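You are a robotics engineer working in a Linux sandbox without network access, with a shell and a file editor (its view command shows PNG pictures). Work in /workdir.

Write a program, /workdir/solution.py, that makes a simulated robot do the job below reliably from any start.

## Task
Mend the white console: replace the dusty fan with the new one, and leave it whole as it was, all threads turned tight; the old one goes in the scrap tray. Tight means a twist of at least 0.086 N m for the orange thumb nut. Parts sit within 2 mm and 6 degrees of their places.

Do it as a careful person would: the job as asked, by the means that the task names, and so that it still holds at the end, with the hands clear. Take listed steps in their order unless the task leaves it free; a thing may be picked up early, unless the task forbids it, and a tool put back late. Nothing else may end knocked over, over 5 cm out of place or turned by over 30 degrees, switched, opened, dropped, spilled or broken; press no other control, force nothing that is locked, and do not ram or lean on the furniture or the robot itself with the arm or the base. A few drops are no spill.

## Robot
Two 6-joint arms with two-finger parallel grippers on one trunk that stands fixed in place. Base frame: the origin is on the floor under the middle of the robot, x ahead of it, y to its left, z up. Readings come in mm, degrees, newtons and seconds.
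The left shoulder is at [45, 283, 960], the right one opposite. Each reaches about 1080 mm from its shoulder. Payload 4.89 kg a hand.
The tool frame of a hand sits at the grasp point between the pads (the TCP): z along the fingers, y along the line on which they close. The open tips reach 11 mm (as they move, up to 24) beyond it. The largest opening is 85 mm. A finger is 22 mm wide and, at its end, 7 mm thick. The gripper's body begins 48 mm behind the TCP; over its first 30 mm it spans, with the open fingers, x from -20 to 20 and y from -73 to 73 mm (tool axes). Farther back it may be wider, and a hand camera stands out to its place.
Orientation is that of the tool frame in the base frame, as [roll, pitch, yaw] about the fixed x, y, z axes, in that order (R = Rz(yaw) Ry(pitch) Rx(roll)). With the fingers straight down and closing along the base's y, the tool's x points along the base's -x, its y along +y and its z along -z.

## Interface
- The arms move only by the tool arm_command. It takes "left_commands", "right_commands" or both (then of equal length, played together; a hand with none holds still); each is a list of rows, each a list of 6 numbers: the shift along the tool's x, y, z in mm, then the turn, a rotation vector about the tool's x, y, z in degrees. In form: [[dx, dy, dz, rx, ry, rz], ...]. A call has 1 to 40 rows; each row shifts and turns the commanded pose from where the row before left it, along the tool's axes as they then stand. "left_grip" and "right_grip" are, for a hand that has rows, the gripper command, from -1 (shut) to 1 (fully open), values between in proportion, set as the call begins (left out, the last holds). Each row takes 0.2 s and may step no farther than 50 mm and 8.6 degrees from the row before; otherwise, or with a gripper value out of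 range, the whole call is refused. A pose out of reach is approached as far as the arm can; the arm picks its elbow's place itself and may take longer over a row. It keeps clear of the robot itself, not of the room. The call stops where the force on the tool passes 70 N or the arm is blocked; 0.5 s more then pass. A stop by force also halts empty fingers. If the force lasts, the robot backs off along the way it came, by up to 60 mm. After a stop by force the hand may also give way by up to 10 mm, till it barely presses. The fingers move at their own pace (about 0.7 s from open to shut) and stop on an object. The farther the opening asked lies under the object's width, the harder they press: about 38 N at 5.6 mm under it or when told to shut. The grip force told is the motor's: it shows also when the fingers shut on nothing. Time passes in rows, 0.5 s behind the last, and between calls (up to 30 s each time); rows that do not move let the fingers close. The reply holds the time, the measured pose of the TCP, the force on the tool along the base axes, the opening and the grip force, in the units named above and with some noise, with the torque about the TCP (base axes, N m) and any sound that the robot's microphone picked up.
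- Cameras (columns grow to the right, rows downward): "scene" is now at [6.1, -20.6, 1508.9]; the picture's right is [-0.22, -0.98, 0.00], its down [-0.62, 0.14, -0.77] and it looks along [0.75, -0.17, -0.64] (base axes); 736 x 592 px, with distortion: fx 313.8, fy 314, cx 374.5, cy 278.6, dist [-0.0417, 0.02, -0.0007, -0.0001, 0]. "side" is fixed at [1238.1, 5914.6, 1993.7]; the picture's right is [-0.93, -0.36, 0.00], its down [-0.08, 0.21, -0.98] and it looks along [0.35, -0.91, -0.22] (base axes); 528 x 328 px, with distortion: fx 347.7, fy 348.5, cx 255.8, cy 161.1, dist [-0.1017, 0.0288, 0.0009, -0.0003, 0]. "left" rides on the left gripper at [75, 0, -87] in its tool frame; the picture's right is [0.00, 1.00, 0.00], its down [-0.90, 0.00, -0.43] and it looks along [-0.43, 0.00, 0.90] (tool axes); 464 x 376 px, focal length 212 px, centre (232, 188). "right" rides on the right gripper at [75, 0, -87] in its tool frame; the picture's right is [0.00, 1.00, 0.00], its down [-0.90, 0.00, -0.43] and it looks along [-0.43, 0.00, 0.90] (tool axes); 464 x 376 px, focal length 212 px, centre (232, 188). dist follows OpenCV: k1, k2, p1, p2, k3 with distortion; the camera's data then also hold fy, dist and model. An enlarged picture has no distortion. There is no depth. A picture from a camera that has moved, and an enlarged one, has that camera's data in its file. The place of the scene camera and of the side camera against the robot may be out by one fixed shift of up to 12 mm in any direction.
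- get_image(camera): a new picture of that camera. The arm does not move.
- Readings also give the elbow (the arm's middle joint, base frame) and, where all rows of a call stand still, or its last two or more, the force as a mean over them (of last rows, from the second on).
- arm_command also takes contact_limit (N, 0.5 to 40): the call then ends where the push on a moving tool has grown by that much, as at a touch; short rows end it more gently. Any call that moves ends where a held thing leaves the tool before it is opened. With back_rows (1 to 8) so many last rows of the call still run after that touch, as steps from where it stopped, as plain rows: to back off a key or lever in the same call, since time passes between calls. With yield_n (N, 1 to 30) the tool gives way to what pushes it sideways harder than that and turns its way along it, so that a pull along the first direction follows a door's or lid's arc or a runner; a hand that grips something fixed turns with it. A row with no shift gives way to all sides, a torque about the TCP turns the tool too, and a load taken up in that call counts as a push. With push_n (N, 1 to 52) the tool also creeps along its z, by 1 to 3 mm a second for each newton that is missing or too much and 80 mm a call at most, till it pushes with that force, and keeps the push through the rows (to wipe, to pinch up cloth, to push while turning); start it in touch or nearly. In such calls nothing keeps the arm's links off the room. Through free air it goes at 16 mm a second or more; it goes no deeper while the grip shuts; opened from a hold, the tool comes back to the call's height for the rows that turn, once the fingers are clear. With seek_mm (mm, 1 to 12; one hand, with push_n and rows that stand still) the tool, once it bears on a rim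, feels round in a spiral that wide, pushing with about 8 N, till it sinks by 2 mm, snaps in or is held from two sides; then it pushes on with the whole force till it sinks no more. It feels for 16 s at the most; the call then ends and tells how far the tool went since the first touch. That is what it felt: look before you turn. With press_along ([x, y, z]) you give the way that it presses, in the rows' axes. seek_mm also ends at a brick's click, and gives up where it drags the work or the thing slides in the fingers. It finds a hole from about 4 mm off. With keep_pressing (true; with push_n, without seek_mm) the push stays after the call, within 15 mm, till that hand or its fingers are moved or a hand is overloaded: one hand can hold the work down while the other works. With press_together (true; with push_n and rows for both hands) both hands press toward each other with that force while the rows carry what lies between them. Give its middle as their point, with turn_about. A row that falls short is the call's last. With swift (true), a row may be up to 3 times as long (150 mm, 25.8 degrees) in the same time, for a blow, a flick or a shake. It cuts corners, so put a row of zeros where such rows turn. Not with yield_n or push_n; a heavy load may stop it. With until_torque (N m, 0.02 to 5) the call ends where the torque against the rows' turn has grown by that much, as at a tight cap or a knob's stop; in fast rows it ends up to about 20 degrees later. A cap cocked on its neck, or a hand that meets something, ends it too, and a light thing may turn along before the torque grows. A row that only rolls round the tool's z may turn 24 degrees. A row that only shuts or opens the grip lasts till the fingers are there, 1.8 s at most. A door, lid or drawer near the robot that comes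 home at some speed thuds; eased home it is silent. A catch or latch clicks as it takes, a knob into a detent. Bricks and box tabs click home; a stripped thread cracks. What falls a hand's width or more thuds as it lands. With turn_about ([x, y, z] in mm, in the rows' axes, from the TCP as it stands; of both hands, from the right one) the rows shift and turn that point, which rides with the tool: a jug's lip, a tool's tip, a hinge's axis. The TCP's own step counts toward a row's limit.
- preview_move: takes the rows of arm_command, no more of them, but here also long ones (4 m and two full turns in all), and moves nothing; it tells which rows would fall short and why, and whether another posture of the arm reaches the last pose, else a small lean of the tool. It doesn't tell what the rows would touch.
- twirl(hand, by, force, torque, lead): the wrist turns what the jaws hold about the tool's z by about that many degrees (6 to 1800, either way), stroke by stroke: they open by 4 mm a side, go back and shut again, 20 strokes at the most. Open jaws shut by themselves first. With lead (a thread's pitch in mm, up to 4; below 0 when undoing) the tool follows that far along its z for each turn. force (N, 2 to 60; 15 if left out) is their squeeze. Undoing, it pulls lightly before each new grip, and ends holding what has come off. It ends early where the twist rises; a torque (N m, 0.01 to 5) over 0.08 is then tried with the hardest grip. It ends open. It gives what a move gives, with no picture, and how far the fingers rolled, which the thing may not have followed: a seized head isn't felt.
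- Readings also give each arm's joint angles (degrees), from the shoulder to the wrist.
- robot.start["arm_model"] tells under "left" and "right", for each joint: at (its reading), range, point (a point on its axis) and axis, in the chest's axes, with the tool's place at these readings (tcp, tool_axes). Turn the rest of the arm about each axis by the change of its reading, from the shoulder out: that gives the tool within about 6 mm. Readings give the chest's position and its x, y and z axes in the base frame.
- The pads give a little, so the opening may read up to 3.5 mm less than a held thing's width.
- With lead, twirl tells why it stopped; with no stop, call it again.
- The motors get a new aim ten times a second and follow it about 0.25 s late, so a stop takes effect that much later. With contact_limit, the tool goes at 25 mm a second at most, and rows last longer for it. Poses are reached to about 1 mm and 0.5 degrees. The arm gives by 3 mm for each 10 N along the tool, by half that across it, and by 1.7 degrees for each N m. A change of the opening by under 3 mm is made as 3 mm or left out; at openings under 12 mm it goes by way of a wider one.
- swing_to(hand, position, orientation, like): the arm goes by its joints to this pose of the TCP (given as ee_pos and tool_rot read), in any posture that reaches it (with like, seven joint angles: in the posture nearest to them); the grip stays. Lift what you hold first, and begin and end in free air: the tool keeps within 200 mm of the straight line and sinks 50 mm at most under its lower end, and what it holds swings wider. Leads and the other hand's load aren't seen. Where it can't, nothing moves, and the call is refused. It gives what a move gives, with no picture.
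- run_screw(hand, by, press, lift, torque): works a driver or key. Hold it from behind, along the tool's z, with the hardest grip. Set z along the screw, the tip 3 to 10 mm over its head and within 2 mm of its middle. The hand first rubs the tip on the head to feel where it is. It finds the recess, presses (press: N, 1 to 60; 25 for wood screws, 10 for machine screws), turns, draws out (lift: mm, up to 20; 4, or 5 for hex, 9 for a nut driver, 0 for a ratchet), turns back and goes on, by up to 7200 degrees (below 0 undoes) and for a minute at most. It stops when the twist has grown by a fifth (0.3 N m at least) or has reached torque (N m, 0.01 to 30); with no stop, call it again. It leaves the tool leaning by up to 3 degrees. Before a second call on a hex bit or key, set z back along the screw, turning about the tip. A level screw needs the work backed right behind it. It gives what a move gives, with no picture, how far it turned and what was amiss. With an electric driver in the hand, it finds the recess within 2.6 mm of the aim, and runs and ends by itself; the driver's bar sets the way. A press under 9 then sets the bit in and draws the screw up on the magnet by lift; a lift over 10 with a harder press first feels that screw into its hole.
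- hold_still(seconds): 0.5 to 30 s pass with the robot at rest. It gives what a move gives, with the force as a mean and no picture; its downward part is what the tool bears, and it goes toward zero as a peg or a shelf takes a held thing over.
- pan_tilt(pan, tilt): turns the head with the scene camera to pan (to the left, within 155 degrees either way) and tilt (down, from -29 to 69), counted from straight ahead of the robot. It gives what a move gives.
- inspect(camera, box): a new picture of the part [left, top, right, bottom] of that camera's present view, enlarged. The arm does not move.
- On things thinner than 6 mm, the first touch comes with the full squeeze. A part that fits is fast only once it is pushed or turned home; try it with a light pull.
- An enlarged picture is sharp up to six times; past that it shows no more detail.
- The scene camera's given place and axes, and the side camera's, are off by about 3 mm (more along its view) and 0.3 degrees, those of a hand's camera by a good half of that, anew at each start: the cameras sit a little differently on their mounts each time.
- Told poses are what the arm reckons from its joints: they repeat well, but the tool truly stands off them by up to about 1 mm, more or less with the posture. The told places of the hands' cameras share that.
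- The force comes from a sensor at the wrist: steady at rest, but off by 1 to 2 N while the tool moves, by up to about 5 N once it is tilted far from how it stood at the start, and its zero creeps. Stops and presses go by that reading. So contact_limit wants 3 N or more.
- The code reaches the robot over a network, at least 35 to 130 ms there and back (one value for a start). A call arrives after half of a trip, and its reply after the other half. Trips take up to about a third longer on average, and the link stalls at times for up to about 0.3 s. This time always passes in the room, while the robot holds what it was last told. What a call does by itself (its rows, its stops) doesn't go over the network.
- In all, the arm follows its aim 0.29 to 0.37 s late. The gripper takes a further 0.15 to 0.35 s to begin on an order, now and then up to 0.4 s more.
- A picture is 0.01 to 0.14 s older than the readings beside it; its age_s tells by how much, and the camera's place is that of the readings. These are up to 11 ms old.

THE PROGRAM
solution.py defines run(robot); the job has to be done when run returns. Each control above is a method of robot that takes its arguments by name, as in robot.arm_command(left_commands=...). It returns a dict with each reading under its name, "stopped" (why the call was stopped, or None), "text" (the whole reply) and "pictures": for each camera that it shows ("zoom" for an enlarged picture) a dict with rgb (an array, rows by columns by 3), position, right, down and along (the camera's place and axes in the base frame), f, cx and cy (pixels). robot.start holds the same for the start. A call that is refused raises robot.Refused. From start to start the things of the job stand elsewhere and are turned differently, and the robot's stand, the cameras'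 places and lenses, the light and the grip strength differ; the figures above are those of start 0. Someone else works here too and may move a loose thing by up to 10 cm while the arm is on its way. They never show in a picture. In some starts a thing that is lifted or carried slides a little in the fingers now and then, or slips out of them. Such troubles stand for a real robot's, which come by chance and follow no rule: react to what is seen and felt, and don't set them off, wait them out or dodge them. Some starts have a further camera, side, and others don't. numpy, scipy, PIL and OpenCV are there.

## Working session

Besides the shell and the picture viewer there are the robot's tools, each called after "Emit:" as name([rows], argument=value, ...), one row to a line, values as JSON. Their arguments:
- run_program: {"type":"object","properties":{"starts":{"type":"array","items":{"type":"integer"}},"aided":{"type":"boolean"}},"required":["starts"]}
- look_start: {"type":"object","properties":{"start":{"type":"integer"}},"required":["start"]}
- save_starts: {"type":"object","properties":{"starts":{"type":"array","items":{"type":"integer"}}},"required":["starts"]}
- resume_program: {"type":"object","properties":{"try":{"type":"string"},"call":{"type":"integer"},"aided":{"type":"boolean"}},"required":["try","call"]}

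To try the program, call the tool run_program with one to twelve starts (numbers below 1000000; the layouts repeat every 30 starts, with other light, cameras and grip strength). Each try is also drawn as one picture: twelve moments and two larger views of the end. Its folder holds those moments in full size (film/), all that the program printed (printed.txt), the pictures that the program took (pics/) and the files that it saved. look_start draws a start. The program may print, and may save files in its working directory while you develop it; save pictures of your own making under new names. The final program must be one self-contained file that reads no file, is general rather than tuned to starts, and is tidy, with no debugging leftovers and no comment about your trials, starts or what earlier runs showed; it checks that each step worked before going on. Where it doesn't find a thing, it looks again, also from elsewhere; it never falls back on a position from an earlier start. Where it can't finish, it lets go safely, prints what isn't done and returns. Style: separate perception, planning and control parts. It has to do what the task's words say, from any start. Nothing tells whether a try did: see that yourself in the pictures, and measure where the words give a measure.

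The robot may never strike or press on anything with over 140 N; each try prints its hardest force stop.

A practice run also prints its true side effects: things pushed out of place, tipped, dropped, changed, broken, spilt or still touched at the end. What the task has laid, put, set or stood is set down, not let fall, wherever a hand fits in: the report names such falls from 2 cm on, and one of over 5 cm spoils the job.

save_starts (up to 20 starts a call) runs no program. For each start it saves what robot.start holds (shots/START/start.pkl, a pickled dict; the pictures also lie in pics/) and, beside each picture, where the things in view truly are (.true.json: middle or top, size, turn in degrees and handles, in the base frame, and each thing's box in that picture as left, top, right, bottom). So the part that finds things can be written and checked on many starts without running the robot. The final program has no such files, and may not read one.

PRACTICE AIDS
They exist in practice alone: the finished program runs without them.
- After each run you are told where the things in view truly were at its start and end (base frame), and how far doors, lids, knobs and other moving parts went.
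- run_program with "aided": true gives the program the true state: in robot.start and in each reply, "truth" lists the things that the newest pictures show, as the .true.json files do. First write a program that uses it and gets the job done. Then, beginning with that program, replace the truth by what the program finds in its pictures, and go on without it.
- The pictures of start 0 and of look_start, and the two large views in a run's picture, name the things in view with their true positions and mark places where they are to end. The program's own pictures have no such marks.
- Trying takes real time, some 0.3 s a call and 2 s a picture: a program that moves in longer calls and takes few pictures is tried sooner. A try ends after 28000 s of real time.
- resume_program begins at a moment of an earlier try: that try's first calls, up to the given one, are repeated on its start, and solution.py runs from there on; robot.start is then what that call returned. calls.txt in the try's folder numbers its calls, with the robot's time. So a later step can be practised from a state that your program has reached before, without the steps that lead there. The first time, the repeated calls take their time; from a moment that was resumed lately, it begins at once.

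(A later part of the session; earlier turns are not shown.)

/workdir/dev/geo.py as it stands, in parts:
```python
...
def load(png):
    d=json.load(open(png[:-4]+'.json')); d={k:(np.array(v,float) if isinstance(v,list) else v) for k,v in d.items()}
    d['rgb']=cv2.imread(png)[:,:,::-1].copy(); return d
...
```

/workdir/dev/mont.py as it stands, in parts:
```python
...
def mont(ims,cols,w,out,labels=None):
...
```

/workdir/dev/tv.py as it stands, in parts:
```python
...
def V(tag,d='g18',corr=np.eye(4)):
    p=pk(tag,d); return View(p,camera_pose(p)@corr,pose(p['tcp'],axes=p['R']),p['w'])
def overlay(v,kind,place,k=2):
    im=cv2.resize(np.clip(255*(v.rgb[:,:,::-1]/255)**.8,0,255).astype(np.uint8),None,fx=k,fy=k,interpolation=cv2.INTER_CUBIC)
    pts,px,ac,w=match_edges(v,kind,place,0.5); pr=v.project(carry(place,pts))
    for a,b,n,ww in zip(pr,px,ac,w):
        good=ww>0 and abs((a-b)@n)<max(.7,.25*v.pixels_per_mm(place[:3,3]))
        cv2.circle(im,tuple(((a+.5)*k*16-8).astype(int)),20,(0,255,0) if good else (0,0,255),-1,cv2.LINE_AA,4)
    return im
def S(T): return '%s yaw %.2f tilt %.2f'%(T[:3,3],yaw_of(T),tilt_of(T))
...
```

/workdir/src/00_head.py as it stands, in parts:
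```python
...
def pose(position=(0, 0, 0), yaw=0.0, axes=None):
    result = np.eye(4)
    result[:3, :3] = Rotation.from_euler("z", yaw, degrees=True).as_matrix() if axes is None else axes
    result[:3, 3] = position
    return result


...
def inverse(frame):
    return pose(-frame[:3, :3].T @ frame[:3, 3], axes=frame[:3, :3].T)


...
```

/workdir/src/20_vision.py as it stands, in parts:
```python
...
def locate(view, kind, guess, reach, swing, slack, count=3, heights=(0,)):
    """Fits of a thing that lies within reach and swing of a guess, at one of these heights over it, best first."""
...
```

View /workdir/dev/t.png

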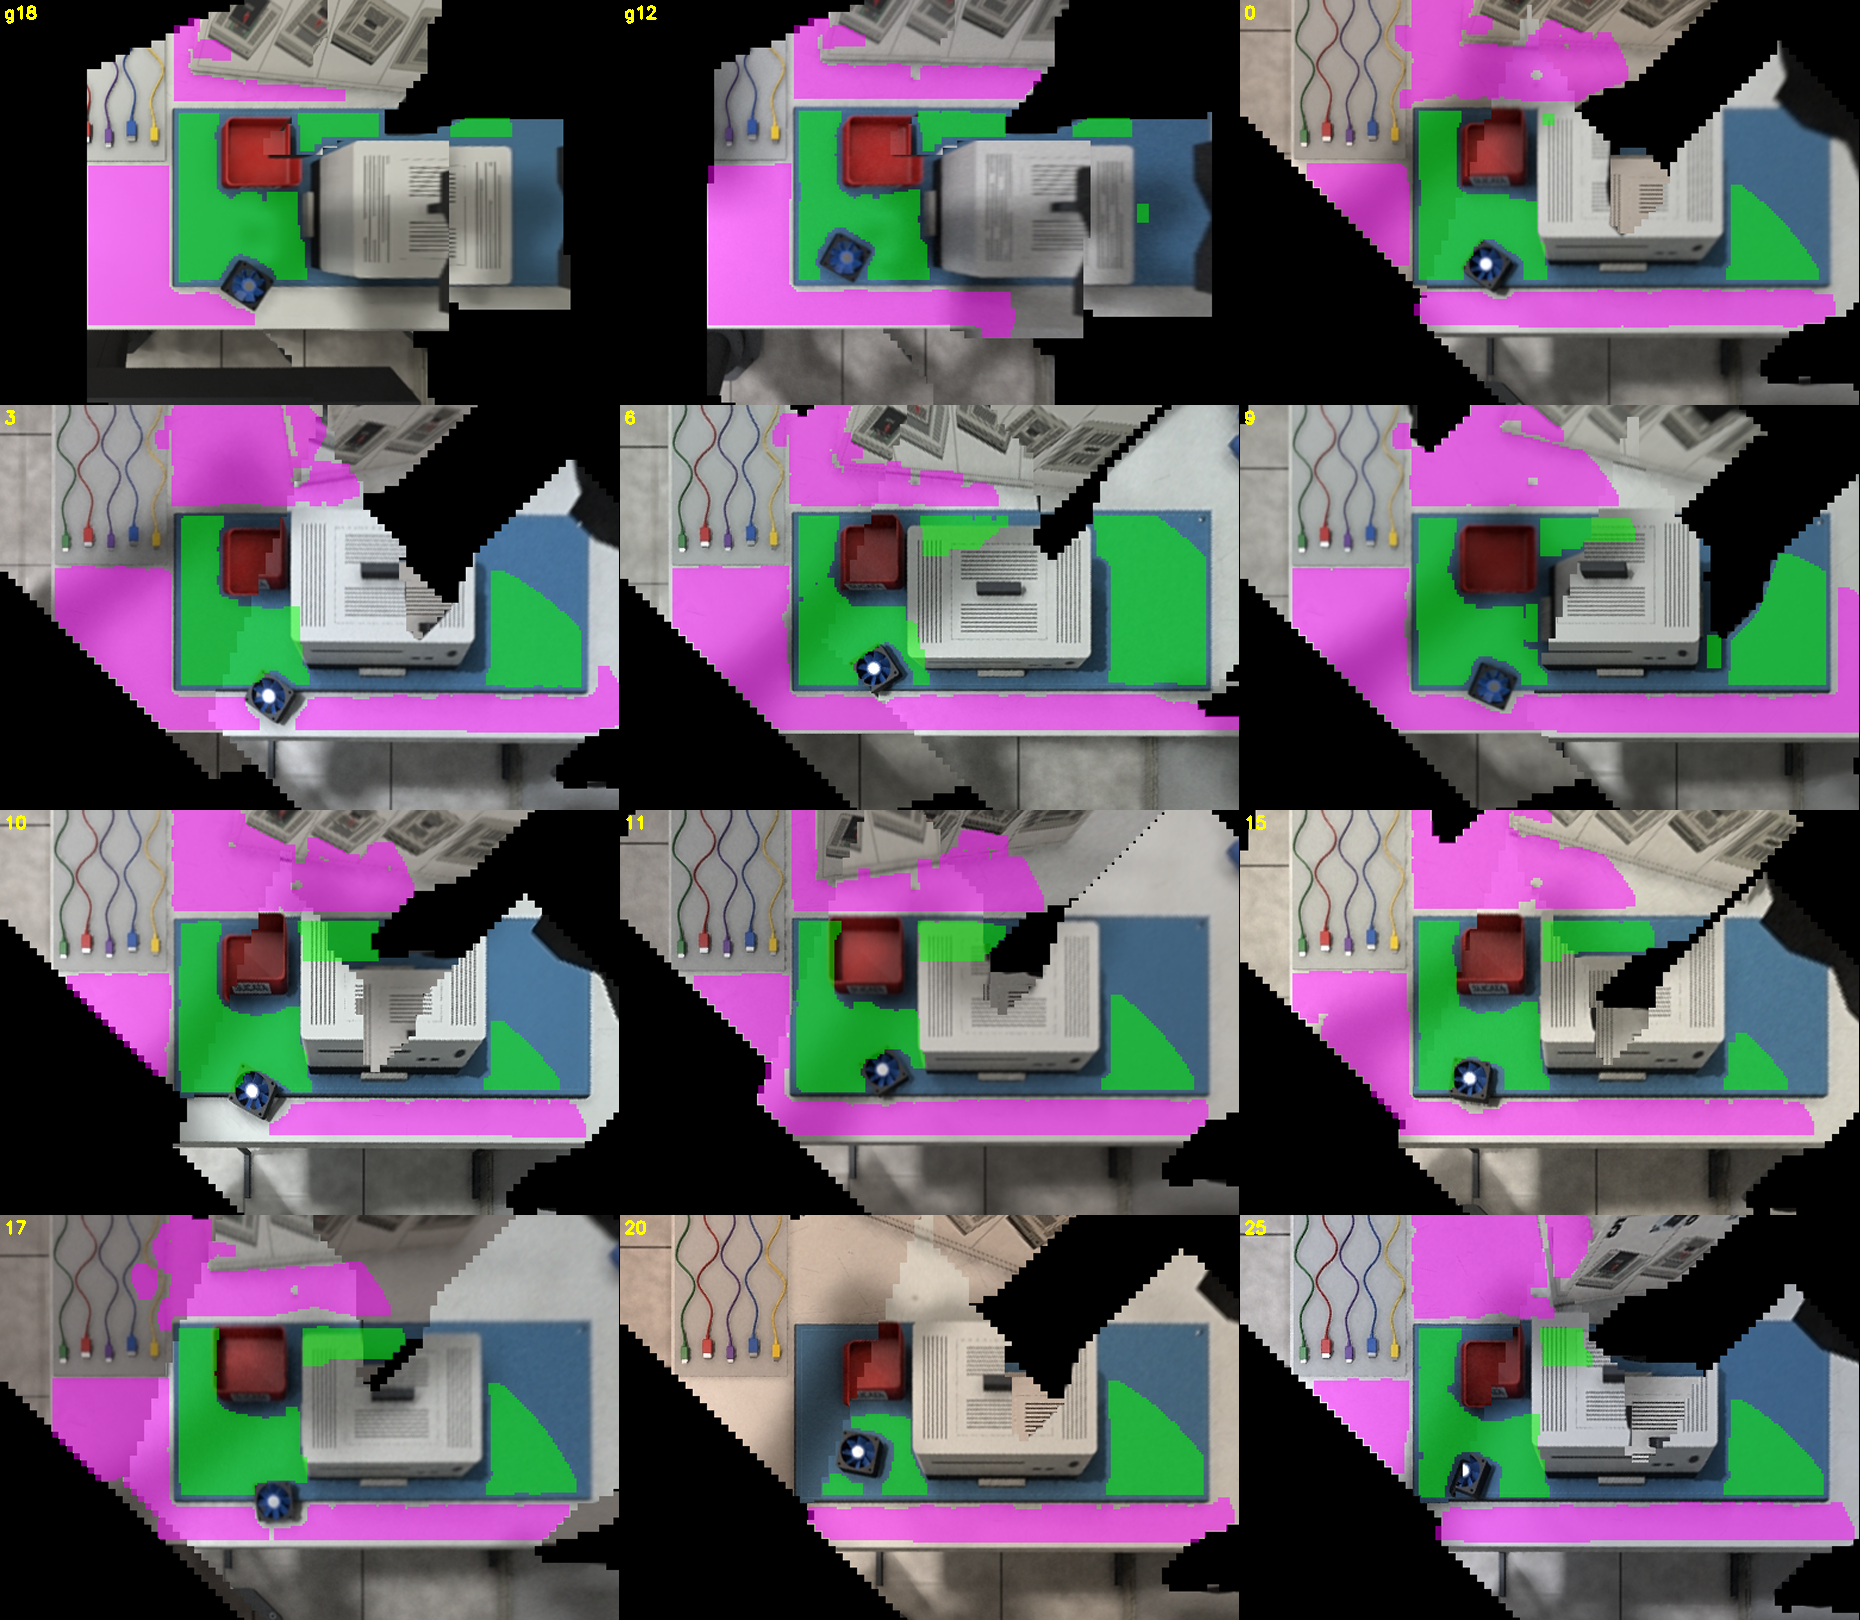

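```bash
cd /workdir && cat > /tmp/t5.py <<'EOF'
exec(open('dev/tv.py').read())
cal=pickle.load(open('dev/cal.pkl','rb')); corr,C=cal['g18']; I=lambda u,v,z,yaw=0: C@pose((u,v,z-818),yaw)
ims=[];L=[]
def go(tag,kind,guess,d='g18',slack=FREE,show=True):
    v=V(tag,d,cal[d][0]); fs=locate(v,kind,guess,6,4,slack); f=fs[0]
    print(d,tag,'console frame:',S(inverse(cal[d][1])@f.place),'q',[round(x.quality,2) for x in fs],'seen %.2f'%f.seen,'| tcp',(inverse(cal[d][1])@v.tool)[:3,3], 'w',v.opening)
    if show: ims.append(overlay(v,kind,f.place)); L.append(tag)
    return f
go('nutheld-1',NUT,I(-25,-25,800)); go('nutopen1',NUT,I(25,25,793)); go('nutparked1',NUT,I(-320,110,750))
go('filterinz',FILTER,I(0,0,800)); go('guardheldz',GUARD,I(0,0,832)); go('newheldz',FAN,I(0,0,811))
mont(ims,3,640,'dev/t.png',L)
EOF
python3 /tmp/t5.py; grep -n "nutheld\|nutparked\|nutopen" -r runs/011_start18/*.py runs/011_start18/*.txt | head; ls runs/011_start18 | head -30
```

```text
g18 nutheld-1 console frame: [-31. -31. -18.] yaw 0.00 tilt 0.00 q [0.0, 0.0, 0.0] seen 0.00 | tcp [-25.89 -25.45  42.3 ] w 15.2
g18 nutopen1 console frame: [ 24.77  25.51 -24.76] yaw 0.00 tilt 0.61 q [1.0, 0.18, 0.31] seen 0.06 | tcp [24.57 25.19  0.6 ] w 25.9
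g18 nutparked1 console frame: [-321.38  109.54  -67.65] yaw 0.00 tilt 0.62 q [1.0, 0.17, 0.17] seen 0.04 | tcp [-320.12  109.5   -18.33] w 25.6
g18 filterinz console frame: [ -6.97   0.13 -17.26] yaw -0.06 tilt 0.09 q [0.89, 0.87, 0.81] seen 0.73 | tcp [-1.53  0.39 52.8 ] w 85.1
g18 guardheldz console frame: [ 4.28  1.87 15.08] yaw -1.54 tilt 2.27 q [0.29, 0.24, 0.2] seen 0.46 | tcp [-0.66  0.12 16.7 ] w 17.6
g18 newheldz console frame: [ 0.06 -0.47 -6.61] yaw 0.20 tilt 0.24 q [0.86, 0.39, 0.36] seen 0.74 | tcp [-0.46 -0.08 17.3 ] w 60.0
runs/011_start18/solution.py:132:        path(a,[P(25*s,25*s,818.5)]); nudge(a,P(25*s,25*s,818.5)); Z(a,P(25*s,25*s,800),20,f'nutopen{s}')
runs/011_start18/solution.py:137:        path(a,[P(25*s,25*s,860)]); roll(a,60-allow(a));  Z(a,a.p-[0,0,18],20,f'nutheld{s}')
runs/011_start18/solution.py:139:        path(a,[P(*NP,800)]); Z(a,P(*NP,755),20,f'nutparked{s}'); path(a,[P(*NP,860)])
calls.txt
film
film.png
pics
printed.txt
solution.py
z_closed0.pkl
z_closed0z.pkl
z_closed180.pkl
z_closed180z.pkl
z_closed270.pkl
z_closed90.pkl
z_fangripz.pkl
z_fanheld.pkl
z_fanheldz.pkl
z_fanin.pkl
z_faninz.pkl
z_filterheld.pkl
z_filterheldz.pkl
z_filterin.pkl
z_filterinz.pkl
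z_filterparked.pkl
z_filterparkedz.pkl
z_guardheld.pkl
z_guardheldz.pkl
z_guardin.pkl
z_guardinz.pkl
z_guardparked.pkl
z_guardparkedf.pkl
z_hatchheld.pkl
```

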